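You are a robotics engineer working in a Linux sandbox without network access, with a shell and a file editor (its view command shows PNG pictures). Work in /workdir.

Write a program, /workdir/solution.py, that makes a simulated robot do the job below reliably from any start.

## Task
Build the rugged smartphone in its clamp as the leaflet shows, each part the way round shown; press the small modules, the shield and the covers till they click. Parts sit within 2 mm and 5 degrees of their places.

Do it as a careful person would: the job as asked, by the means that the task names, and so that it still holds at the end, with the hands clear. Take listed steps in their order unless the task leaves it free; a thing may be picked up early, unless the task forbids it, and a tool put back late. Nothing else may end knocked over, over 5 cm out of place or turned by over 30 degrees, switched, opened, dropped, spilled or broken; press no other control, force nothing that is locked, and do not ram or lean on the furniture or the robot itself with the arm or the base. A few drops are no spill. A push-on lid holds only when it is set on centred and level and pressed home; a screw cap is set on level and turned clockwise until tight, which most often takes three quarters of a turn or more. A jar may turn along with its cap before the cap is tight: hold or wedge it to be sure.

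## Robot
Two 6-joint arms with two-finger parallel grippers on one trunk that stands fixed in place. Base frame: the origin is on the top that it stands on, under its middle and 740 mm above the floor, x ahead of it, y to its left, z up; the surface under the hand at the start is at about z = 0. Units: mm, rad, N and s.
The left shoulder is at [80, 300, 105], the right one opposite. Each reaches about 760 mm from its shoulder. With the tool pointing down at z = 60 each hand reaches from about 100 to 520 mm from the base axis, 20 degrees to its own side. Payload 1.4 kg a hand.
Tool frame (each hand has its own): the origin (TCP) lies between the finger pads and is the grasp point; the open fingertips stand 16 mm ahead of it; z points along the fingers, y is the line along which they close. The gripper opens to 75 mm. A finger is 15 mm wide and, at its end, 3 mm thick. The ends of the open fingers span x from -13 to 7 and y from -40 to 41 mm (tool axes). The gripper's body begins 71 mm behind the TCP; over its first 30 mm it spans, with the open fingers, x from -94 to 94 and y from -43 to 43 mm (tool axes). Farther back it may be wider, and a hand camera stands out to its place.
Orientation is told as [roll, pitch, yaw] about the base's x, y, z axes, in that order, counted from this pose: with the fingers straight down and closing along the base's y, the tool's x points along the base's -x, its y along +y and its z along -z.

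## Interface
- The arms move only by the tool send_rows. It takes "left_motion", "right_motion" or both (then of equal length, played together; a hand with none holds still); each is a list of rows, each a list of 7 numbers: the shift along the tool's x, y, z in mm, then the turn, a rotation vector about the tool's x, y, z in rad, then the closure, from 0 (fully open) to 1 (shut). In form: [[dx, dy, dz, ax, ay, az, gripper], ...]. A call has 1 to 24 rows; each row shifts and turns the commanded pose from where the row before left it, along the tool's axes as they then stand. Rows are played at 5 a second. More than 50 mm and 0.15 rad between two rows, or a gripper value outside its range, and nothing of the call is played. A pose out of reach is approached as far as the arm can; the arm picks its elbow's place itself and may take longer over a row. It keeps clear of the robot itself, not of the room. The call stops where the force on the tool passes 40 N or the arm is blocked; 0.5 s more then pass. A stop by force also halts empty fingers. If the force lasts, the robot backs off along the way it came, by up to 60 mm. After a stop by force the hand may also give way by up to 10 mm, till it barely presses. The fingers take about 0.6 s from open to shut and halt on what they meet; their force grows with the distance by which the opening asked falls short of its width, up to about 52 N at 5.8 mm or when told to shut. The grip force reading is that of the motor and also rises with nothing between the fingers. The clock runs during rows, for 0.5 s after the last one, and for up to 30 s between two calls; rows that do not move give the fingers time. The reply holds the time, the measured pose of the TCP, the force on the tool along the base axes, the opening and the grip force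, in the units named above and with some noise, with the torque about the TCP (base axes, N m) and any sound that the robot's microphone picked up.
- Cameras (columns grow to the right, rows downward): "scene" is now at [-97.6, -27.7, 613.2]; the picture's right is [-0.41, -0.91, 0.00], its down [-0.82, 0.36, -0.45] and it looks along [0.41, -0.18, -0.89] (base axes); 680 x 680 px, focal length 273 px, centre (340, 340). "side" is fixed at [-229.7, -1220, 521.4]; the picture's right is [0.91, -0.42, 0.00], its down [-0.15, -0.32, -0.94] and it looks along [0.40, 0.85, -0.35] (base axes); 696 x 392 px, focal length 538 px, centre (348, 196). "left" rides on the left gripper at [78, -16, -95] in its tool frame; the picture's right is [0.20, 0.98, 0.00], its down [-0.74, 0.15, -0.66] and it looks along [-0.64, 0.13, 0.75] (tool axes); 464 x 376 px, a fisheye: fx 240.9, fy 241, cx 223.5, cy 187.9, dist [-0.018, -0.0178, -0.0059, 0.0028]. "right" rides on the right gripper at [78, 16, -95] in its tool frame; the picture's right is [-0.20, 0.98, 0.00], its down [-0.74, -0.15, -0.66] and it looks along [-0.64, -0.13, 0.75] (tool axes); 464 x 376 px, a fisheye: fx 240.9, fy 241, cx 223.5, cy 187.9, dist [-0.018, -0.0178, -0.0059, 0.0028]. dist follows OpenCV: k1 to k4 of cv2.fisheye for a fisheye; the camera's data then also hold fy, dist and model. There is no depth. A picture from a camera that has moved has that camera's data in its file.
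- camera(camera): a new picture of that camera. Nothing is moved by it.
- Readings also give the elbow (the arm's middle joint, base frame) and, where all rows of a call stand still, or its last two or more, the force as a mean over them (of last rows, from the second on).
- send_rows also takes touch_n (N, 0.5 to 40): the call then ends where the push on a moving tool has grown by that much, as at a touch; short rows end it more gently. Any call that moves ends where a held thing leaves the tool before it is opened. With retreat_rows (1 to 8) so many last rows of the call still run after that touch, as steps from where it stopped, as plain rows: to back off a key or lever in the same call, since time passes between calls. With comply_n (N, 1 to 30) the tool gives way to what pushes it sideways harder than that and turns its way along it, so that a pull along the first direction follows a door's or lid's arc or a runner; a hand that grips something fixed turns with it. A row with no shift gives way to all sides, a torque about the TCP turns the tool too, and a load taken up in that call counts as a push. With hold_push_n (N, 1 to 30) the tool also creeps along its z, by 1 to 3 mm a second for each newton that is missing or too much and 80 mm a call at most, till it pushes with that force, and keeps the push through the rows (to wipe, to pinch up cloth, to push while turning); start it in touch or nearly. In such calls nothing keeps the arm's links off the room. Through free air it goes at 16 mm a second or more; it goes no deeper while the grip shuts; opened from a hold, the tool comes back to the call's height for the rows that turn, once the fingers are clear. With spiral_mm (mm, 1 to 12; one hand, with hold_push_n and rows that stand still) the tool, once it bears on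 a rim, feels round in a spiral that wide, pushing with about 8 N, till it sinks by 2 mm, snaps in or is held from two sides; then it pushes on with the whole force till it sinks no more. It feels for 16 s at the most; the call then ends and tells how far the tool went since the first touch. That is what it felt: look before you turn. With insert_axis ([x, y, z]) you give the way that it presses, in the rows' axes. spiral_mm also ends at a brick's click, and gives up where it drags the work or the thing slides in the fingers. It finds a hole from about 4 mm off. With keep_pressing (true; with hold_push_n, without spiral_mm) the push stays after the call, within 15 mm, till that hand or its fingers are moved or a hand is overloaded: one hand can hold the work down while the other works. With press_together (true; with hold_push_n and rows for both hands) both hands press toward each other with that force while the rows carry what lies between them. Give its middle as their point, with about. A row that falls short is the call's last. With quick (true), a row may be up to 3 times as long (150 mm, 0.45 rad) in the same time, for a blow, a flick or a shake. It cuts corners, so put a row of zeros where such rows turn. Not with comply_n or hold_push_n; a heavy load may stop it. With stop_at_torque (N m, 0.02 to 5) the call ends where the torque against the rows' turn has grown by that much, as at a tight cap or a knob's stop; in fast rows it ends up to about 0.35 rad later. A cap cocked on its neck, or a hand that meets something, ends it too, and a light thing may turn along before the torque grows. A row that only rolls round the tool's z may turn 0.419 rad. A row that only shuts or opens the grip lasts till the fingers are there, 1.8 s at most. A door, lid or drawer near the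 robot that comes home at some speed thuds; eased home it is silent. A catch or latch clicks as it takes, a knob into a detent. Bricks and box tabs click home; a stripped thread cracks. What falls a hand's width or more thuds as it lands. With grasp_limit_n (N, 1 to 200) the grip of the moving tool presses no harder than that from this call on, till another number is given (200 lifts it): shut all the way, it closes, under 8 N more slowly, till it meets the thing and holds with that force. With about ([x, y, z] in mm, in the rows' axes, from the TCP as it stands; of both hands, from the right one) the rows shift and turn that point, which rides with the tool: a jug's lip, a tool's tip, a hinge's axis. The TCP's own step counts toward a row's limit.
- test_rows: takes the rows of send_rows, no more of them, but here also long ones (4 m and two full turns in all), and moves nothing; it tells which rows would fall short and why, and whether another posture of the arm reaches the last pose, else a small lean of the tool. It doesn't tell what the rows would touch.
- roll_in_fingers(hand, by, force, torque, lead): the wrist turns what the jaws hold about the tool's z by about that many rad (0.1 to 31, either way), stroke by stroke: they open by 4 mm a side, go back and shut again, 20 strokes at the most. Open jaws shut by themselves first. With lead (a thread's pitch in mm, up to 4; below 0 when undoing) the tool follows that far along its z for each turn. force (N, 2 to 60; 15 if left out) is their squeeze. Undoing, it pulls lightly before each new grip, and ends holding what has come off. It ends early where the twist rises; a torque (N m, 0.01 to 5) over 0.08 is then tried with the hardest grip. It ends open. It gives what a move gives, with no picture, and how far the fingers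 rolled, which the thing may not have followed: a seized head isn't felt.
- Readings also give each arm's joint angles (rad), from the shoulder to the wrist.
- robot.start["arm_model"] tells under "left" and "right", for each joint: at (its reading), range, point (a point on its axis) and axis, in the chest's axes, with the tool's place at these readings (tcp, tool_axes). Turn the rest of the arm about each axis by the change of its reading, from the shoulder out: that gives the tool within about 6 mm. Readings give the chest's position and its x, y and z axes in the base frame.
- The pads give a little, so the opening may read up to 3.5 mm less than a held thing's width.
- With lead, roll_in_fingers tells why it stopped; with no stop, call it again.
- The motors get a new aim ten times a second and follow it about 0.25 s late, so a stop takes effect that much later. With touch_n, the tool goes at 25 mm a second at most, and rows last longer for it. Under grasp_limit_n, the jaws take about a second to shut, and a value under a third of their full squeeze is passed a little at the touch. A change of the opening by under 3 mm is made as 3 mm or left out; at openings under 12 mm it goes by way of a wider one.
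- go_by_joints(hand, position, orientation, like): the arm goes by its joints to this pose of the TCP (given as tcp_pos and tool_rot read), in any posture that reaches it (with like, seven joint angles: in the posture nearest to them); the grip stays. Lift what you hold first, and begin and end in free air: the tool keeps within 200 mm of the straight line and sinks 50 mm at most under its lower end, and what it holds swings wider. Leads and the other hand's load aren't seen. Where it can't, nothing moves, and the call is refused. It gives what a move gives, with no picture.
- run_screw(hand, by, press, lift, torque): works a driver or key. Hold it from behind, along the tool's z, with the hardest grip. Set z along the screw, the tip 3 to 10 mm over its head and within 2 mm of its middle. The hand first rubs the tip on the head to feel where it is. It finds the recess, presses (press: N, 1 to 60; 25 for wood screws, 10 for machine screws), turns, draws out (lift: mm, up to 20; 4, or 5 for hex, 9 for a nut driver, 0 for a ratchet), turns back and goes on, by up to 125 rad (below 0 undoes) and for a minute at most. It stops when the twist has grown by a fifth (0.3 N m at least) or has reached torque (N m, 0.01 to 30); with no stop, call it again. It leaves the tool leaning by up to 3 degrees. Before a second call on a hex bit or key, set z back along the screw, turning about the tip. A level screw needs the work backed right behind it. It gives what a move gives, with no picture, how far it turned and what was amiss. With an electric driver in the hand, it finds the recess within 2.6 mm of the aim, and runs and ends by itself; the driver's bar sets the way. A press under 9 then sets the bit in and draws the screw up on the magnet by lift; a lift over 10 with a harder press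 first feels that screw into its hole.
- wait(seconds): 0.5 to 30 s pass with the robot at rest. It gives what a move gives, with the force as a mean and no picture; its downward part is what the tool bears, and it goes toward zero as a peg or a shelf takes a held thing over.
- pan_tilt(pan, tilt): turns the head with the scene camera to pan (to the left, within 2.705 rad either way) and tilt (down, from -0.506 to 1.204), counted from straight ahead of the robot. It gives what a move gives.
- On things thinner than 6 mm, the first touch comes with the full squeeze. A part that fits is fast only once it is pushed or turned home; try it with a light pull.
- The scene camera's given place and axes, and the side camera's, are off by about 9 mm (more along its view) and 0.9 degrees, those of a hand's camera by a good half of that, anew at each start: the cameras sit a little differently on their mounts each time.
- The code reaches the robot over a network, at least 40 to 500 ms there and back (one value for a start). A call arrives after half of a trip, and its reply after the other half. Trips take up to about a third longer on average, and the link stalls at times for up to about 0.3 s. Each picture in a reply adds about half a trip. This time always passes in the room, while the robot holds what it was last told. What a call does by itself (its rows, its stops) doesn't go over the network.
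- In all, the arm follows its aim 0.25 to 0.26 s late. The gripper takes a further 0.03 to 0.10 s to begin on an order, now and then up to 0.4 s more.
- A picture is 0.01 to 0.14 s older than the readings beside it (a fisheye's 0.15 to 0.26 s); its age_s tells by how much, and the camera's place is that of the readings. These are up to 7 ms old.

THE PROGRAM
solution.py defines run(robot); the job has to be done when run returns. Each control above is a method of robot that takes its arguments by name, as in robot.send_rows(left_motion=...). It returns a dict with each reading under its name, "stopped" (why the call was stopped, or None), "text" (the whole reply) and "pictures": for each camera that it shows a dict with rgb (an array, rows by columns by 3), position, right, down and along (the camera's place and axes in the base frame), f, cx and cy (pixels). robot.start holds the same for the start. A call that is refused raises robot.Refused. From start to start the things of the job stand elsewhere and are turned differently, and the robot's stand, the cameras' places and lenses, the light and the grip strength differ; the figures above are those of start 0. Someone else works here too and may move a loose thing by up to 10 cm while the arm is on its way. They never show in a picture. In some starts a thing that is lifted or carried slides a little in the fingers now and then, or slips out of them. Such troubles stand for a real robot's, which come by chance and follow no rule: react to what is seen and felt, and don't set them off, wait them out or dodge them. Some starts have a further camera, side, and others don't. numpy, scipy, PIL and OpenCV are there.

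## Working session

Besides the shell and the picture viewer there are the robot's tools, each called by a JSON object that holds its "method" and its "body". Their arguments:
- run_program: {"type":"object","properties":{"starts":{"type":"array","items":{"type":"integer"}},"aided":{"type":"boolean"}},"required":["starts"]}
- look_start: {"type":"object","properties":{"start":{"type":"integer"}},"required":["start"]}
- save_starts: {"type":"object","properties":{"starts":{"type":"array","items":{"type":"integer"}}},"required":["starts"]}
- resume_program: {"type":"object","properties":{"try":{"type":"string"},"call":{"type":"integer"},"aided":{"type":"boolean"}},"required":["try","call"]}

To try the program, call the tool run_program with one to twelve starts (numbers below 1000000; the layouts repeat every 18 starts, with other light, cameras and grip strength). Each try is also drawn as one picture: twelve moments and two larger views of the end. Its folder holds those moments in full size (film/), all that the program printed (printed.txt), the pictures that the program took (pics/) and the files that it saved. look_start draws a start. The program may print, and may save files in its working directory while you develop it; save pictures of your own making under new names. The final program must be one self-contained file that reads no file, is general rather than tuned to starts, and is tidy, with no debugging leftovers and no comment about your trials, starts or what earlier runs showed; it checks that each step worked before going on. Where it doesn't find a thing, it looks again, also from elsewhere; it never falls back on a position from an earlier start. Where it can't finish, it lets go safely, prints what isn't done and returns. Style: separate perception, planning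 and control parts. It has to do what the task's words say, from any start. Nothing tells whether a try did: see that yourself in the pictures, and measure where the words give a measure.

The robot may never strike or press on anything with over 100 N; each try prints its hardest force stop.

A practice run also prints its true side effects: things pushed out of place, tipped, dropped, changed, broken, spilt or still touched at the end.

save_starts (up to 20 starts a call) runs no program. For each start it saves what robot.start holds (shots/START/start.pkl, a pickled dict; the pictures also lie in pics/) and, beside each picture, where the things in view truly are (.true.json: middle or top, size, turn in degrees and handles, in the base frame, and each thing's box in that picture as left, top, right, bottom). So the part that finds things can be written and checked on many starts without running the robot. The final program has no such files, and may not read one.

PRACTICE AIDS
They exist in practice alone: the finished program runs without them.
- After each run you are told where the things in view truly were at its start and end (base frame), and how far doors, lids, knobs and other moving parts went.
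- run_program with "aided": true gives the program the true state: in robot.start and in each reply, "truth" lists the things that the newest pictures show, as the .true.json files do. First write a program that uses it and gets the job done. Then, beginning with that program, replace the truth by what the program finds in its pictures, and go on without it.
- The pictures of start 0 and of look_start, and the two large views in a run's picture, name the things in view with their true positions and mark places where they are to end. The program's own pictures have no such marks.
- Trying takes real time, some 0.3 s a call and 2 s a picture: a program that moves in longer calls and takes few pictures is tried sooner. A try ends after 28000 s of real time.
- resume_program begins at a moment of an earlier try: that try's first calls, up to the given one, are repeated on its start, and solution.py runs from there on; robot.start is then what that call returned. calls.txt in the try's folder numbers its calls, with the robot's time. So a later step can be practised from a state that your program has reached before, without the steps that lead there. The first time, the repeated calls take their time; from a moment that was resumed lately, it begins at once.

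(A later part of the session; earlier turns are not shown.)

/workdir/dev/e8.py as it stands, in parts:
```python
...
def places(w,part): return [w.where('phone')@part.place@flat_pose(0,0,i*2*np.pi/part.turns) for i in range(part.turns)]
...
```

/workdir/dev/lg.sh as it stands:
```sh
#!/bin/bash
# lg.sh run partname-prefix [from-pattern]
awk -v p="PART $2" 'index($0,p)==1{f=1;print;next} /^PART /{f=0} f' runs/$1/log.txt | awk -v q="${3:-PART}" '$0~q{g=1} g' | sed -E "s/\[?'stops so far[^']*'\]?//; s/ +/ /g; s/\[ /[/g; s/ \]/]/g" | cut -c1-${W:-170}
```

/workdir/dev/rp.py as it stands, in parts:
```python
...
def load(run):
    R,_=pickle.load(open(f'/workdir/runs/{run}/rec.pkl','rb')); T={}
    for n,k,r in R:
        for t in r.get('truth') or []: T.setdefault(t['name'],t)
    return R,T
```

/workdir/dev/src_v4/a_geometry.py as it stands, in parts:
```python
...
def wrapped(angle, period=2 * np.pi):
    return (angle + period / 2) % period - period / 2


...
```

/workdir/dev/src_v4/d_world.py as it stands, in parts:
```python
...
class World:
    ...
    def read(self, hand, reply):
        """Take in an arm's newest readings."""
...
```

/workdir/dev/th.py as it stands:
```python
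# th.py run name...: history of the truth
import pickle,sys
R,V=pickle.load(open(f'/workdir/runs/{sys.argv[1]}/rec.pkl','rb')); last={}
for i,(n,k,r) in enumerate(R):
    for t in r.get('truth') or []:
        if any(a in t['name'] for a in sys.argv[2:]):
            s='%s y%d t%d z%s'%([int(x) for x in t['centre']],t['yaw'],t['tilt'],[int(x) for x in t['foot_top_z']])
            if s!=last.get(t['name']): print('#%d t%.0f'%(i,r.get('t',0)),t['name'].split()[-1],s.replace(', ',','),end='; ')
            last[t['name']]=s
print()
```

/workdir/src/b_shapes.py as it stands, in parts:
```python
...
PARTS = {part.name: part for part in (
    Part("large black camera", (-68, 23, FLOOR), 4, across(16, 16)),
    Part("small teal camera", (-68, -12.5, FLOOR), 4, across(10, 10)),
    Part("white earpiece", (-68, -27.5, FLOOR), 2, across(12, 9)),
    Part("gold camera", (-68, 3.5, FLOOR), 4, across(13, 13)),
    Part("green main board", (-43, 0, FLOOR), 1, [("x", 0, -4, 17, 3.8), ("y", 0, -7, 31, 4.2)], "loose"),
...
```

```bash
cd /workdir && cat > dev/ev.py <<'EOF'
# ev.py run...: parts whose last true pose is not their place
import pickle,sys,glob,numpy as np
exec(open('/workdir/src/a_geometry.py').read()); exec(open('/workdir/src/b_shapes.py').read())
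for run in sorted(sum([glob.glob('/workdir/runs/'+a+'*') for a in sys.argv[1:]],[])):
    try: R,V=pickle.load(open(run+'/rec.pkl','rb'))
    except Exception: continue
    T={}
    for n,k,r in R:
        for t in r.get('truth') or []: T[t['name']]=t
    if not V or 'large black camera' not in T: continue
    c=np.round((np.array(T['large black camera']['centre'][:2])-(23,68)-(25,0))/50)*50+(25,0); o=''
    for n,p in PARTS.items():
        t=T.get(n)
        if not t or t['centre'][2]<12: continue
        x,y,z=p.places[0][:3,3]; d=np.array(t['centre'][:2])-c-(y,-x); dy=wrapped(t['yaw']+90,360/p.turns)
        if np.abs(d).max()>1.2 or t['tilt']>1 or abs(dy)>2 or abs(t['foot_top_z'][0]-z)>0.9: o+=' %s d%s yaw%d t%d z%s;'%(n.split()[-1] if 'c' not in n.split()[-1][0] else n[:9],d,dy,t['tilt'],[int(a) for a in t['foot_top_z']])
    print(run[14:],open(run+'/printed.txt').read().count('is built'),o)
EOF
python dev/ev.py 017 018 019 020 022
```

```text
018_start39 1 
018_start45 0 
018_start47 0 
019_start37 1 
019_start38 1 
019_start40 1 
019_start41 0 
019_start42 1  small tea d[-0.5  0. ] yaw-3 t0 z[18, 27];
020_start29 0 
020_start36 1 
020_start41 1 
020_start43 0  board d[-2.  0.] yaw0 t1 z[17, 25]; shield d[-2.  0.] yaw0 t1 z[20, 26];
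020_start44 1  buzzer d[0. 0.] yaw1 t4 z[18, 26];
020_start46 1 
020_start48 1 
020_start49 1 
020_start50 0 
020_start51 1 
020_start52 0 
020_start53 1 
022_start29 1  board d[0. 1.] yaw2 t5 z[18, 27]; shield d[0. 0.] yaw1 t5 z[21, 29]; loudspeaker d[0. 0.] yaw0 t0 z[19, 27]; buzzer d[0. 0.] yaw0 t0 z[19, 26];
022_start43 1 
022_start50 1  board d[-2.  0.] yaw0 t1 z[17, 25]; shield d[-2.  0.] yaw0 t1 z[20, 26];
```

```bash
cd /workdir && for a in "022_start29 copper" "022_start29 yellow" "022_start43 blue" "022_start50 orange"; do set -- $a; dev/lg.sh $1 $2 | grep -E "^ [lr] |^bear|HEARD" | grep -m1 -B7 -A3 "HEARD.*snap" | sed -E 's/^ [lr] //; s/ gap/ g/' | cut -c1-120; echo; done
```

```text
t449.9 n1 [-0.07 0.22 0.71] tip [372.3 78.56 32.67] F (0.00 -1.10 0.60) g 19.70 
t450.7 n1 [0.51 -0.29 0.63] tip [371.3 79.23 30.99] F (1.90 -0.20 0.40) g 19.70 
t451.6 n1 [-0.1 -0.63 -0.37] tip [370.98 79.55 30.92] F (-0.20 0.40 -1.50) g 19.70 
t452.4 n1 [-0.28 -0.81 -0.42] tip [371.92 78.8 31.79] F (-5.50 2.80 -0.70) g 19.70 
t470.4 n2 [0. 0. 0.] spiral_mm tip [372.3 77. 23.8] F (-1.60 1.40 10.20) g 19.70 
bear
t472.9 n2 [-1.05 0.07 13.96] tip [371.46 78.82 23.74] F (4.40 -2.80 9.10) g 19.70 
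t473.9 n2 [-1.05 0.07 13.96] tip [371.58 78.76 22.29] F (3.30 -0.70 14.30) g 19.70 HEARD snap 
t475.0 n2 [2.1 -0.14 -27.92] tip [372.9 77.9 29.49] F (-6.50 3.80 -1.30) g 19.70 
t476.0 n1 [0. 0. 0.] tip [372.89 77.89 24.06] F (-1.40 0.10 -0.40) g 28.70 
t477.0 n2 [1.13 0.31 -20.32] tip [371.58 78.67 39.66] F (-0.20 -0.30 -1.10) g 28.70 

t805.1 n1 [0.61 0.63 5.88] tip [366.64 -14.44 29.46] F (0.40 -0.30 -0.20) g 15.00 
t806.0 n1 [1.5 -0.15 2.23] tip [365.97 -14.52 27.8] F (1.00 -0.30 0.30) g 15.00 
t806.8 n1 [1.14 0.27 0.72] tip [366.08 -14.21 26.46] F (-0.30 -1.50 0.00) g 15.00 
t807.6 n1 [0.78 0.2 -0.09] tip [366.38 -13.08 26.25] F (1.90 -2.10 -0.40) g 15.00 
t812.8 n2 [0. 0. 0.] spiral_mm tip [366.23 -13.02 22.85] F (0.60 0.70 -0.60) g 15.00 STOP it sank and bears again, or is
bear
t815.1 n2 [1.63 0.68 13.89] tip [366.97 -13.67 21.24] F (3.70 -2.40 7.40) g 15.10 
t816.1 n2 [1.63 0.68 13.89] tip [367.12 -13.32 20.88] F (2.40 -1.10 11.40) g 15.10 HEARD snap 
t817.2 n2 [-3.27 -1.36 -27.78] tip [366.92 -13.07 22.08] F (-4.80 5.60 -3.80) g 15.10 
t818.5 n1 [0. 0. 0.] tip [366.5 -14.31 25.97] F (0.30 -0.10 0.80) g 21.10 HEARD pop, pop 
t819.5 n2 [-3.04 -0.12 -21.89] tip [365.4 -13.23 41.82] F (-1.00 0.80 -0.20) g 21.10 

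t592.0 n1 [-0.63 0.14 -2.38] tip [311.13 -277.27 35.24] F (-4.00 1.70 -2.40) g 14.00 
t592.8 n1 [-0.61 -1.48 2.21] tip [309.98 -277.57 34.17] F (0.20 0.20 0.20) g 14.00 
t595.1 n1 [-0.86 -1.51 8.22] tip [308.76 -277.99 25.56] F (0.60 0.00 1.10) g 14.00 
t614.1 n2 [0. 0. 0.] spiral_mm tip [308.67 -277.71 19.93] F (-2.60 -1.70 9.30) g 14.00 
bear
t617.6 n2 [0. -0.52 13.99] tip [309.23 -278.89 20.4] F (-1.10 0.20 10.80) g 14.00 
t618.5 n2 [0. -0.52 13.99] tip [308.95 -278.01 19.64] F (-3.10 -3.20 22.20) g 14.00 
t619.5 n2 [0. -0.41 11.19] tip [306.82 -277.47 15.89] F (-4.40 -4.70 30.00) g 14.00 HEARD snap 
t620.5 n2 [0. 1.45 -39.17] tip [308.56 -278.24 22.57] F (-2.60 -0.70 0.50) g 14.00 HEARD pop 
t621.2 n1 [-0.2 0.22 -12.91] tip [307.78 -277.25 29.49] F (2.80 -1.30 -1.80) g 14.00 
t628.4 n24 [-67.76 -24.32 -23.93] tip [376.12 -356.92 62.62] F (0.60 -0.40 0.60) g 14.00 

t1135.7 n1 [-0.42 1.12 2.63] tip [319.59 37.49 52.06] F (-0.90 -1.00 -0.10) g 17.10 
t1136.5 n1 [2.19 -0.08 3.98] tip [318.62 36.95 47.65] F (-1.70 -1.90 -1.10) g 17.10 
t1137.4 n1 [0.79 0.22 0.48] tip [318.1 37.33 47.8] F (-0.70 0.50 -0.30) g 17.10 
t1139.1 n1 [1.36 -0.08 6.84] tip [317.06 37.31 39.62] F (1.10 0.60 1.10) g 17.10 
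t1158.2 n2 [0. 0. 0.] spiral_mm tip [317.76 38.06 28.95] F (-0.10 -0.50 11.10) g 17.10 
bear
t1160.9 n2 [2.19 -1.11 13.78] tip [318.18 37.67 30.07] F (3.30 4.50 8.80) g 17.10 
t1161.9 n2 [2.19 -1.11 13.78] tip [317.81 37.43 28.22] F (2.60 3.00 12.90) g 17.10 HEARD snap 
t1162.9 n2 [-4.38 2.21 -27.57] tip [317.54 37.19 30.51] F (-1.00 -2.60 -3.60) g 17.10 HEARD pop 
t1163.7 n1 [-3.02 -0.74 -17.07] tip [317.34 35.93 31.47] F (-5.90 -6.30 -9.90) g 17.10 
t1168.7 n24 [107.13 46.7 -3.25] tip [264.28 20.34 61.11] F (-0.40 0.20 0.90) g 0.00 STOP the held thing left the tool; t
```

```bash
cd /workdir && grep -c "HEARD.*pop" runs/01[6-9]*/log.txt runs/02*/log.txt | grep -v ":0" | tr '\n' ' '; dev/lg.sh 022_start29 yellow | grep -E "MOVE|room|^grip|^look|misfit" | head -24 | sed 's/look right yellow card reader//' | tr '\n' ';'; python - <<'EOF'
exec(open('/workdir/dev/lib.py').read())
R,V=pickle.load(open('/workdir/runs/022_start29/rec.pkl','rb'))
print()
for i,(n,k,r) in enumerate(R):
    if 445<r.get('t',0)<477 and n!='camera': print(i,n,r['t'],r['left_tcp_pos'],r['left_contact_force'],k.get('position',''), r['text'].split('\n')[-1][:90] if n=='go_by_joints' else '')
EOF
python dev/th.py 020_start44 buzzer | tr ';' '\n' | tail -6 | tr '\n' ';'
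```

```text
runs/018_start39/log.txt:1 runs/020_start29/log.txt:1 runs/020_start53/log.txt:1 runs/022_start29/log.txt:2 runs/022_start43/log.txt:2 runs/022_start50/log.txt:2 MOVE yellow card reader (left y 0) -0.12 place;look left yellow card reader #523;look left yellow card reader #525;look left yellow card reader #528;look left yellow card reader #536;grip yellow card reader [-0.17 -0.26 2.15] -1.00;look left yellow card reader #538;look left yellow card reader #542;grip yellow card reader [-0.25 -0.4 -0.39] -1.00;look left yellow card reader #544;look left yellow card reader #547;room 2.56 65.66;look left yellow card reader #550;look left yellow card reader #555;look left yellow card reader #558;misfit yellow card reader 0.16 1.20 1.07 TRUE [370.0, 4.0] yaw 90.0 tilt 1 z [20.0, 27.0];look left yellow card reader #564;misfit yellow card reader 0.14 -0.47 0.63 TRUE [370.0, 4.0] yaw 90.0 tilt 0 z [18.0, 25.0];look left yellow card reader #568;look left yellow card reader #581;misfit yellow card reader 0.12 -0.43 0.22 TRUE [370.0, 4.0] yaw 90.0 tilt 0 z [18.0, 25.0];look left yellow card reader #584;look left yellow card reader #602;misfit yellow card reader 0.18 -0.55 0.66 TRUE [370.0, 4.0] yaw 90.0 tilt 0 z [18.0, 25.0];
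298 send_rows 445.9 [371.1, 96.4, 48.6] [7.2, -3.8, 0.7]  
299 send_rows 446.7 [371.3, 98.0, 48.4] [1.1, -0.1, -0.6]  
300 send_rows 447.5 [371.3, 97.8, 48.4] [1.1, 0.8, -0.3]  
301 send_rows 448.3 [371.1, 98.6, 49.7] [3.1, -2.9, 0.1]  
302 send_rows 449.1 [371.5, 98.6, 49.4] [0.3, -0.8, -0.4]  
303 send_rows 449.9 [372.6, 99.3, 49.2] [0.0, -1.1, 0.6]  
304 send_rows 450.7 [371.5, 99.8, 47.6] [1.9, -0.2, 0.4]  
305 send_rows 451.6 [370.7, 99.8, 47.6] [-0.2, 0.4, -1.5]  
306 send_rows 452.4 [371.3, 98.4, 48.4] [-5.5, 2.8, -0.7]  
307 send_rows 470.4 [372.8, 97.9, 40.4] [-1.6, 1.4, 10.2]  
308 go_by_joints 471.2 [371.7, 98.8, 41.6] [1.1, -0.7, 0.8] [372.8, 97.9, 40.4] head pan, tilt: [-0.136, 0.974]
310 send_rows 472.9 [371.5, 98.5, 40.6] [4.4, -2.8, 9.1]  
311 send_rows 473.9 [371.5, 98.8, 38.9] [3.3, -0.7, 14.3]  
312 send_rows 475.0 [372.8, 98.2, 46.2] [-6.5, 3.8, -1.3]  
313 send_rows 476.0 [373.0, 98.1, 40.8] [-1.4, 0.1, -0.4]  
 #473 t732 buzzer [339,-147,65] y-178 t3 z[62,69]; #474 t737 buzzer [298,-96,44] y-90 t5 z[40,48]; #476 t738 buzzer [299,-96,31] y-89 t5 z[26,35]; #478 t740 buzzer [299,-96,25] y-89 t4 z[21,29]; #480 t743 buzzer [299,-97,22] y-89 t4 z[18,26]; ;
```

```bash
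cd /workdir && wc -l src/*.py && cat src/h_hand.py
```

```text
   124 src/a_geometry.py
   164 src/b_shapes.py
   311 src/c_vision.py
   246 src/d_world.py
   143 src/e_find.py
   251 src/f_sight.py
   320 src/g_plan.py
   130 src/h_hand.py
   468 src/i_job.py
  2157 total
# ======================================================================================
# Control: one hand
# ======================================================================================

FULL_GAP = 75.0
PAD_GIVE = 1.1
STIFFNESS = 0.55
STILL = np.zeros(6)


class Hand:
    """Moves a hand to true poses. command is the pose that the motors were last told."""

    def __init__(self, robot, world, name):
        self.robot, self.world, self.name = robot, world, name
        self.command, self.closure, self.reply = world.postures[name].tool, 0.0, robot.start

    def tool(self):
        return self.world.where(self.name)

    def gap(self):
        return self.world.gaps[self.name]

    def push(self):
        """The force with which the tool bears down."""
        return self.reply[self.name + "_contact_force"][2]

    def touches(self):
        return self.push() > 6

    def _take(self, reply):
        self.reply = reply
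        self.world.read(self.name, reply)
        self.world.sounds += re.findall("snap|pop", str(reply.get("heard")))

    def _motion(self, rows):
        return {self.name + "_motion": [[*map(float, row), self.closure] for row in rows]}

    def _commands(self, poses):
        """The commands that bring the tool to true poses, as far as the model of the arm's errors tells."""
        angles = [self.world.angles_for(self.name, tool) for tool in poses]
        return [self.world.chains[self.name].forward(each)[0] for each in angles if each is not None]

    def send(self, rows, **options):
        """Play twists from the commanded pose on; tells whether all of them were played."""
        for first in range(0, len(rows), 24):
            batch = rows[first:first + 24]
            self._take(self.robot.send_rows(**self._motion(batch), **options))
            CALL(self, batch, options)
            if self.reply["stopped"] or "out of reach" in self.reply["text"] or "spiral_mm" in options:
                self.relax()
                return False
            for row in batch:
                self.command = self.command @ from_twist(row)
        return True

    def relax(self):
        """Command the pose that the tool has, so that it pushes on nothing."""
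        position, orientation, angles = (self.reply[f"{self.name}_{key}"] for key in ("tcp_pos", "tool_rot", "joint angles"))
        self.command = read_pose(self.reply, self.name)
        try:
            self._take(self.robot.go_by_joints(hand=self.name, position=position, orientation=orientation, like=angles))
        except self.robot.Refused as refusal:
            NOTE("REFUSED", refusal)

    def meets_robot(self, poses):
        """Whether the arm would meet the robot's own body on a way through true poses."""
        commands = [self.command] + self._commands(poses)
        rows = [to_twist(inverse(a) @ b) for a, b in zip(commands, commands[1:])]
        return "meet the robot" in self.robot.test_rows(**self._motion(rows))["text"]

    def play(self, commands, step=45.0, **options):
        rows, before = [], self.command
        for command in commands:
            twist = to_twist(inverse(before) @ command)
            count = int(max(np.linalg.norm(twist[:3]) / step, np.linalg.norm(twist[3:]) / 0.145)) + 1
            between = [before @ from_twist(twist * i / count) for i in range(count + 1)]
            rows += [to_twist(inverse(a) @ b) for a, b in zip(between, between[1:])]
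            before = command
        return self.send(rows, **options)

    def shift(self, vector, **options):
        return self.play([shifted(self.command, vector)], **options)

    def follow(self, poses, **options):
        return self.play(self._commands(poses), **options)

    def nudge(self, target, gain=1.0):
        """Move the command by what the tool lacks of a true pose."""
        return self.play([self.command @ from_twist(gain * to_twist(inverse(self.tool()) @ target))], 20.0)

    def settle(self, target, sideways, upward, radius=25.0, tries=12):
        """Nudge the hand, whose joints stick and jump, till what lies within a radius of its tips is near enough."""
        for attempt in range(tries):
            tool = self.tool()
            shift, turn = tip_of(tool) - tip_of(target), radius * rotation_vector(tool[:3, :3] @ target[:3, :3].T)
            if max(np.hypot(*shift[:2]), 1.6 * abs(turn[2])) <= sideways and max(abs(shift[2]), np.hypot(*turn[:2])) <= upward:
                return True
            if self.touches() or not self.nudge(target, max(0.8 ** attempt, 0.6)):
                break
        return False

    def touch_down(self):
        """Go down till the tool doesn't follow any more."""
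        for _ in range(4):
            height = tip_of(self.tool())[2]
            if not self.shift(-6 * UP) or height - tip_of(self.tool())[2] < 3 or self.touches():
                break

    def feel_in(self):
        """Let the robot feel a part into its place, and take the push off again."""
        self.send([STILL] * 2, hold_push_n=12, spiral_mm=2.5, insert_axis=list(map(float, self.command[:3, :3].T @ -UP)))
        if self.touches():
            self.shift(UP * self.push() / STIFFNESS)
        self.world.doubt(self.name)

    def bear_down(self, force):
        """Push harder and harder, till something snaps or the force is reached, and come back."""
        start, heard = self.command, len(self.world.sounds)
        NOTE("bear")
        for _ in range(10):
            lack = force - self.push()
            if lack <= 0 or not self.shift(-UP * np.clip(0.7 * lack / STIFFNESS, 4, 14), step=8.0) or self.world.sounds[heard:]:
                break
        self.play([start], 20.0)
        self.world.doubt(self.name)

    def set_gap(self, gap, **options):
        self.closure = float(np.clip(1 - gap / FULL_GAP, 0, 1))
        return self.send([STILL], **options)
```

```bash
cd /workdir && cat src/i_job.py
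```

```text
# ======================================================================================
# Control: the job
# ======================================================================================

PRESS_FORCE = 31.0
CLEAR_HEIGHT = 38.0
TOUCH_RANGE = 4.5


class Setback(Exception):
    """A step didn't work; the job goes on from how things stand."""


class Unfinished(Exception):
    """The job can't go on."""


class Job:
    """One hand works at a time, while the other is parked."""

    def __init__(self, robot):
        self.robot, self.world, self.working = robot, World(robot.start), None
        self.sight, self.planner = Sight(robot, self.world), Planner(self.world)
        self.hands = {name: Hand(robot, self.world, name) for name in HANDS}
        self.clicked, self.hold, self.taken_from = set(), None, None

    # ---- Getting about

    def take_up(self, hand, gap):
        """Get a hand ready to work: park the other one, and set the fingers where they touch nothing."""
        if self.working not in (None, hand):
            self.park(self.working)
        self.working, gap = hand, min(gap, FULL_GAP)
        if abs(gap - hand.gap()) > 3:
            if tip_of(hand.tool())[2] < CLEAR_HEIGHT:
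                self.rise(hand, CLEAR_HEIGHT + 6 - tip_of(hand.tool())[2])
            hand.set_gap(gap)

    def route(self, hand, tool):
        room = Room(self.world, hand.name)
        return room.route(hand.tool(), room.eased(tool, 0.02), hand.gap())

    def travel(self, hand, tool):
        for _ in range(3):
            route = self.route(hand, tool)
            arrived = hand.follow(route + route[-1:])
            self.check_grip(hand)
            if arrived:
                return
            hand.shift(12 * self.outward(hand, hand.tool()) + 10 * UP)
        raise Setback("the way is blocked")

    def outward(self, hand, tool):
        return unit((tip_of(tool) - self.world.chains[hand.name].points[0]) * (1, 1, 0))

    def park(self, hand):
        self.travel(hand, parked(hand.name))
        self.working = None

    def rise(self, hand, height):
        room = Room(self.world, hand.name)
        hand.follow([room.eased(shifted(hand.tool(), UP * height), 0.02)], step=20.0)

    # ---- Looking

    def find_clamp(self):
        """Find the phone with the head's camera, turning the head if need be."""
        for pan, tilt in ((None, None), (0.0, 1.05), (0.5, 1.05), (-0.5, 1.05), (0.0, 0.8)):
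            if pan is not None:
                self.robot.pan_tilt(pan=pan, tilt=tilt)
            picture = self.sight.take("scene")
            likeness, place = find_phone(picture, picture.pose)
            NOTE("phone", likeness, place[:2, 3])
            if likeness > 0.45:
                self.world.set("phone", place, on_table(15, 0.04))
                self.world.leaflet = find_leaflet([(picture, picture.pose)], place)
                return picture
        raise Unfinished("the phone in its clamp was not found")

    def get_bearings(self):
        """Find the phone and the leaflet, and learn the errors of the arms and cameras from views of the phone."""
        world, sight = self.world, self.sight
        lenses = {name: Picture(self.robot.start["pictures"][name], name) for name in HANDS}
        for name, hand in self.hands.items():
            sight.measure(lenses[name], name, 0.4)
            hand.relax()
            self.park(hand)
        overview, views = self.find_clamp(), []
        for name, hand in self.hands.items():
            self.take_up(hand, hand.gap())
            for tool in self.planner.views_of("phone", name):
                self.travel(hand, tool)
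                if "phone" in sight.look(name):
                    views.append((sight.picture, inverse(world.expect(sight.picture, "phone")[0])))
        if len(views) < 2:
            raise Unfinished("the phone could not be made out from near by")
        sight.measure(overview, "phone", 0.3)
        views.append((overview, inverse(world.expect(overview, "phone")[0])))
        phone = world.where("phone")
        world.leaflet = find_leaflet([(picture, phone @ camera) for picture, camera in views], phone)
        sight.scenery = scenery(world.leaflet, world.chains)
        self.planner.prepare_views(lenses, sight.scenery)

    def search(self, names, centre, spread, limit):
        """Look over the table, first around a point, till the parts are found; tells whether they are."""
        views = self.planner.search_views(centre, spread, self.working and self.working.name)
        for name, tool in itertools.islice(views, limit):
            try:
                self.take_up(self.hands[name], 0)
                self.travel(self.hands[name], tool)
            except Setback:
                continue
            self.sight.look(name)
            if set(names) <= set(self.world.things()):
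                return True
        return False

    def look_around(self, part):
        """Look from several sides where a part was last, which may lie on other things; tells whether it is found."""
        world, hand, sightings = self.world, self.working, 0
        room = Room(world, hand.name)
        for tool in map(room.eased, self.planner.views_of(part.name, hand.name)):
            if room.around_arm(tool) > 0:
                self.take_up(hand, 0)
                self.travel(hand, tool)
                sightings += part.name in self.sight.look(hand.name, part.name)
                if sightings and not world.holder[part.name]:
                    return True
        place = world.where(part.name)
        NOTE("misfit", part.name, "looked around", sightings, to_twist(place))
        if sightings < 2:
            world.hand_over(part.name, None)
            world.lost.add(part.name)
        elif place[2, 3] < 2 and place[2, 2] > np.cos(0.08):
            self.sight.lay(part.name)
        return sightings >= 2

    def find_again(self, part):
        world, known = self.world, part.name in self.world.values
        centre = world.where(part.name if known else "phone")[:3, 3]
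        if known:
            world.set(part.name, flat_pose(*centre[:2]), on_table(50, 1))
            world.lost.add(part.name)
        if not (known and self.working and self.look_around(part) or self.search([part.name], centre, 70 if known else 400, 30)):
            raise Unfinished(f"the {part.name} was not found")

    # ---- Handling a part

    def held_by(self, hand):
        return next((PARTS[name] for name in self.world.things() if self.world.holder[name] == hand.name), None)

    def check_grip(self, hand):
        part = self.held_by(hand)
        if part and hand.gap() < self.hold.width - 4.5:
            self.world.hand_over(part.name, None)
            self.world.lost.add(part.name)
            self.rise(hand, 15)
            raise Setback(f"the {part.name} slipped out of the fingers")

    def watch(self, hand, part, shift=0.0, turn=0.0):
        """Measure what is around a part in the hand, and the part itself if it may have slid and swung by so much."""
        self.check_grip(hand)
        self.world.loosen(part.name, self.world.play(part.name, shift, turn))
        return part.name in self.sight.look(hand.name, part.name, anew=shift > 0)

    def keep_in_sight(self, hand, part, anew=False):
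        if part.name not in self.sight.look(hand.name, part.name, anew):
            self.world.lost.add(part.name)
            raise Setback(f"the {part.name} is not where it was")

    def opening_for(self, move):
        """How wide the fingers come to a part; around a small one, wide enough to feel the table beside it."""
        beside = move.part.module and not self.world.holder[move.part.name]
        return min(max(move.hold.width + 12, beside * (move.part.span(move.hold) + 9)), FULL_GAP)

    def next_move(self, part):
        """The planner's next move; close to the robot's own body, the robot is asked whether it can make it."""
        while True:
            move = self.planner.next_move(part)
            if not move:
                raise Unfinished(f"no way was found to handle the {part.name}")
            hand, tool = self.hands[move.hold.hand], levelled(self.world.where(move.part.name)) @ move.hold.tool
            self.take_up(hand, self.opening_for(move))
            if min(np.hypot(*(tip_of(tool) - base)[:2]) for base in (0, self.world.chains[hand.name].points[0])) > 235:
                return move
            room, inward = Room(self.world, hand.name), shifted(tool, -5 * self.outward(hand, tool))
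            route = self.route(hand, shifted(tool, 35 * UP))
            route = route[::-len(route) // 12][::-1] + [room.eased(shifted(inward, lift * UP), 0.02) for lift in (35, -8)]
            if not hand.meets_robot(route):
                return move
            NOTE("barred", move.hold.side, move.hold.tilt)
            self.world.barred.append((hand.name, tool))

    def approach(self, move):
        """Bring the open fingers over a part; tells whether it still lies as the move needs it."""
        world, name, hold, hand = self.world, move.part.name, move.hold, self.hands[move.hold.hand]
        before = world.where(name)
        self.travel(hand, shifted(levelled(before) @ hold.tool, 35 * UP))
        self.keep_in_sight(hand, move.part, anew=True)
        shift, turn = apart(before, world.where(name))
        room, tool = Room(world, hand.name, name), levelled(world.where(name)) @ hold.tool
        least = hold.width + (2 if world.holder[name] else PICK_PLAY)
        if turn > 0.2 or shift > 12 or (shift > 1.5 and room.cost(tool, least) == np.inf):
            return False
        gaps = np.arange(self.opening_for(move), least, -3)
        gap = next((gap for gap in gaps if room.around_fingers(tool, gap) > 1), least)
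        if gap < hand.gap() - 2:
            hand.set_gap(gap)
        return True

    def feel_table(self, hand):
        """Learn how high the open fingertips truly are by touching the table with them; gives how wrong the belief was."""
        start = hand.command
        hand.shift(-UP * (tip_of(hand.tool())[2] + 7))
        if hand.push() < 1.5:
            hand.shift(-4 * UP)
        corners = TIP + prism(rectangle(2 * TIP_HALF_WIDTH, hand.gap()), 0, 0)
        heights, sunk = moved(hand.tool(), corners)[:, 2], -0.1 * max(hand.push(), 0)
        NOTE("touch", heights.min() - sunk)
        if abs(heights.min() - sunk) < TOUCH_RANGE:
            self.world.touch(hand.name, corners[heights < heights.min() + 0.3].mean(0), sunk, 0.35)
        hand.play([start])
        return heights.min() - sunk

    def grip(self, hand, part, hold):
        """Shut the fingers on a part; tells whether they hold it as meant."""
        world = self.world
        hand.set_gap(0, grasp_limit_n=part.squeeze)
        if abs(hand.gap() - hold.width + PAD_GIVE) > 2.2:
            return False
        world.hand_over(part.name, hand.name)
        world.values[part.name] = hold.centred(world.values[part.name])
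        world.forget(part.name, (world.play(part.name, 1, 1) == 0) * np.repeat((0.3, 0.012), 3))
        world.loosen(part.name, world.play(part.name, 1, 0) * (0.6, 0.6, 0, 0, 0, 0))
        self.watch(hand, part, 0.15, 0.01)
        tip = tip_of(inverse(world.values[part.name])) - tip_of(hold.tool)
        NOTE("grip", part.name, tip, hand.gap() - hold.width)
        return np.hypot(*tip[:2]) < 2.5 and -1.1 < tip[2] < min(part.size[2] - hold.height - 1.8, 2.0)

    def over(self, part, lift):
        """The tool's pose for the present hold on a part where it lies, raised by so much."""
        return shifted(levelled(self.world.where(part.name)) @ self.hold.tool, UP * lift)

    def lower(self, hand, part):
        """Lower the open fingers around a part; tells whether they got there without landing on something."""
        on_phone = self.world.holder[part.name]
        hover = part.size[2] - self.hold.height + (7 if on_phone else 4)
        hand.follow([self.over(part, hover)], step=20.0)
        self.keep_in_sight(hand, part)
        hand.settle(self.over(part, hover), 1.0, 2.0)
        hand.settle(self.over(part, 0), 1.2, 1.5, tries=4)
        if hand.touches():
            hand.relax()
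            if (tip_of(hand.tool()) - tip_of(self.over(part, 0)))[2] > 2.2:
                return False
        self.keep_in_sight(hand, part)
        if on_phone or hand.gap() < part.span(self.hold) + 5:
            return True
        error = self.feel_table(hand)
        if abs(error) > 1.5:
            self.keep_in_sight(hand, part)
        return abs(error) < TOUCH_RANGE

    def pick(self, move):
        world, part, hand = self.world, move.part, self.hands[move.hold.hand]
        surface, opening, self.hold = world.holder[part.name], hand.gap(), move.hold
        if not surface:
            self.taken_from = levelled(world.where(part.name))
        for _ in range(3 if self.lower(hand, part) else 0):
            hand.settle(self.over(part, 0), min(1.0, (opening - move.hold.width) / 3), 0.5)
            if self.grip(hand, part, move.hold):
                self.rise(hand, 20)
                self.watch(hand, part, 0.2, 0.015)
                return
            world.hand_over(part.name, surface)
            hand.set_gap(opening)
            world.loosen(part.name, on_table(0.7, 0.03))
            self.keep_in_sight(hand, part)
        self.rise(hand, 25)
        world.loosen(part.name, on_table(3, 0.2))
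        raise Setback(f"no good grip on the {part.name}")

    def release(self, hand, part, surface):
        """Open as far as there is room, and lift the fingers off."""
        world = self.world
        world.hand_over(part.name, surface)
        width = hand.gap() + PAD_GIVE
        room = Room(world, hand.name, part.name).around_fingers(hand.tool(), width)
        hand.set_gap(width + np.clip(2 * room, 3, 8))
        self.rise(hand, 20)
        world.loosen(part.name, [0.7, 0.7, 0.7, 0.03, 0.03, 0.03])

    def lay_down(self, hand, part, spot):
        world = self.world

        def at(lift):
            return shifted(spot, UP * lift) @ inverse(world.values[part.name])

        self.travel(hand, at(25))
        self.watch(hand, part)
        hand.settle(at(6), 2.0, 2.0)
        hand.nudge(at(0))
        hand.touch_down()
        self.check_grip(hand)
        world.touch(part.name, np.zeros(3), -0.1 * max(hand.push(), 0), 0.7)
        hand.relax()
        self.release(hand, part, None)
        self.sight.lay(part.name)
        self.sight.look(hand.name, part.name)

    def lies_in_place(self, part):
        """Whether a part lies in its place as the pictures tell; one that has not clicked yet stands a little higher."""
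        aside, above, lean = part.misfit(inverse(self.world.where("phone")) @ self.world.where(part.name))
        NOTE("misfit", part.name, aside, above, lean / DEG)
        return aside < part.leeway[0] and above > -1.7 and above + 0.5 * lean * part.radius < part.leeway[1]

    def listen(self, part):
        """Note whether a part has clicked home, or come loose again, since this was last asked."""
        for sound in self.world.sounds:
            (self.clicked.add if sound == "snap" else self.clicked.discard)(part.name)
        self.world.sounds.clear()
        return part.name in self.clicked

    def insert(self, move):
        """Set the part in the hand into its place and press it there; tells whether it went in."""
        world, part, hand = self.world, move.part, self.hands[move.hold.hand]

        def at(lift):
            return shifted(world.where("phone") @ move.place, UP * lift) @ inverse(world.values[part.name])

        self.travel(hand, at(part.depth + 18))
        self.watch(hand, part)
        for _ in range(part.tries):
            room = Room(world, hand.name, part.name)
            NOTE("room", room.around_fingers(at(0), move.hold.width), room.around_arm(at(0), 0.01))
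            if room.around_fingers(at(0), move.hold.width) < -1.5 or room.around_arm(at(0), 0.01) < -5:
                return False
            hand.settle(at(part.depth + 9), 1.0, 2.0)
            self.watch(hand, part)
            hand.settle(at(part.depth + 3), 0.8, 1.2)
            self.watch(hand, part)
            hand.settle(at(part.depth + 2.5), 0.55, 1.0, max(part.radius, 20))
            self.check_grip(hand)
            world.sounds.clear()
            hand.feel_in()
            if self.listen(part):
                return True
            self.watch(hand, part, 0.3, 0.04)
            if self.lies_in_place(part):
                if not part.clicks:
                    return True
                hand.bear_down(PRESS_FORCE)
                self.planner.setbacks[part.name, "held press"] += 1
                if self.listen(part) or self.planner.setbacks[part.name, "held press"] % 2 == 0:
                    return True
            self.rise(hand, part.depth + 8)
            self.watch(hand, part, 0.3, 0.02)
        return False

    def deliver(self, move):
        """Take the part in the hand where the move says, or else back to the table."""
        part, hand = move.part, self.hands[move.hold.hand]
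        if move.spot is not None:
            self.planner.setbacks[part.name, "detour"] += 1
            self.lay_down(hand, part, move.spot)
        elif self.insert(move):
            self.release(hand, part, "phone")
            if self.listen(part):
                self.world.set(part.name, move.place, [0.4, 0.4, 0.3, 0.01, 0.01, 0.02], "phone")
            self.sight.look(hand.name, part.name)
        else:
            raise Setback(f"the {part.name} did not go in")

    def press(self, part):
        """Press on a part that lies in its place with the shut fingertips."""
        world, hold = self.world, self.planner.pressing(part, self.working and self.working.name)
        if not hold:
            raise Unfinished(f"there is no room to press the {part.name}")
        NOTE("press", hold.side, hold.tilt)
        hand = self.hands[hold.hand]
        self.planner.setbacks[part.name, "press", hold.side] += 1
        self.planner.setbacks[part.name, "press"] += 1
        self.take_up(hand, 0)
        self.hold = hold
        if np.any(np.greater(apart(hand.tool(), self.over(part, 15)), (25, 0.3))):
            self.travel(hand, self.over(part, 15))
        hand.settle(self.over(part, 8), 1.5, 2.0)
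        self.sight.look(hand.name, part.name)
        hand.settle(self.over(part, 2.5), 0.8, 1.5)
        hand.bear_down(PRESS_FORCE)
        self.listen(part)
        self.rise(hand, 18)
        world.loosen(part.name, [0.5, 0.5, 0.7, 0.03, 0.03, 0.02])
        self.sight.look(hand.name, part.name)

    def unload(self):
        """Lay a part that a hand still holds on a free spot of the table."""
        part = self.working and self.held_by(self.working)
        if part:
            spot = self.planner.spot_for(part, self.hold)
            self.lay_down(self.working, part, self.taken_from if spot is None else spot)

    # ---- The steps of the leaflet

    def advance(self, part):
        """Do the next thing that a part needs; tells whether it needs nothing more."""
        world, setbacks = self.world, self.planner.setbacks
        self.unload()
        if part.name not in world.things():
            self.find_again(part)
        if world.holder[part.name] == "phone":
            in_place = self.lies_in_place(part)
            if part.name in self.clicked or in_place and not part.clicks:
                return True
            if in_place and setbacks[part.name, "press"] < 2:
                self.press(part)
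                return False
            setbacks[part.name, "press"] = 0
        move = self.next_move(part)
        NOTE("MOVE", move.part.name, move.hold.side, move.hold.tilt, "spot" if move.place is None else "place")
        try:
            if self.approach(move):
                self.pick(move)
                self.deliver(move)
        except Setback:
            setbacks[move.part.name, move.hold.side] += 1
            raise
        return False

    def seat(self, part):
        """Work on a part till it is in its place; and on the part beneath it, should that get pushed out of its own."""
        NOTE("PART", part.name)
        self.world.seated.discard(part.name)
        for _ in range(20):
            if part.base and part.name not in self.clicked and not self.lies_in_place(PARTS[part.base]):
                self.seat(PARTS[part.base])
            try:
                if self.advance(part):
                    self.world.seated.add(part.name)
                    return
            except Setback as setback:
                print(f"Setback: {setback}.")
                NOTE("SETBACK", setback)
        raise Unfinished(f"the {part.name} would not go into its place")

    def build(self):
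        self.get_bearings()
        self.search(PARTS, self.world.where("phone")[:3, 3], 300, 24)
        for part in PARTS.values():
            self.seat(part)

    def finish(self):
        """Lay down what is still held, and take the hands away."""
        for step in (self.unload, lambda: self.working and self.park(self.working)):
            try:
                step()
            except (Setback, self.robot.Refused) as reason:
                print(f"Could not tidy up: {reason}.")


def run(robot):
    job = Job(robot)
    try:
        job.build()
        print("The phone is built.")
    except (Unfinished, Setback, robot.Refused) as reason:
        print(f"Stopped: {reason}. Not done:", ", ".join(name for name in PARTS if name not in job.world.seated))
    job.finish()
```

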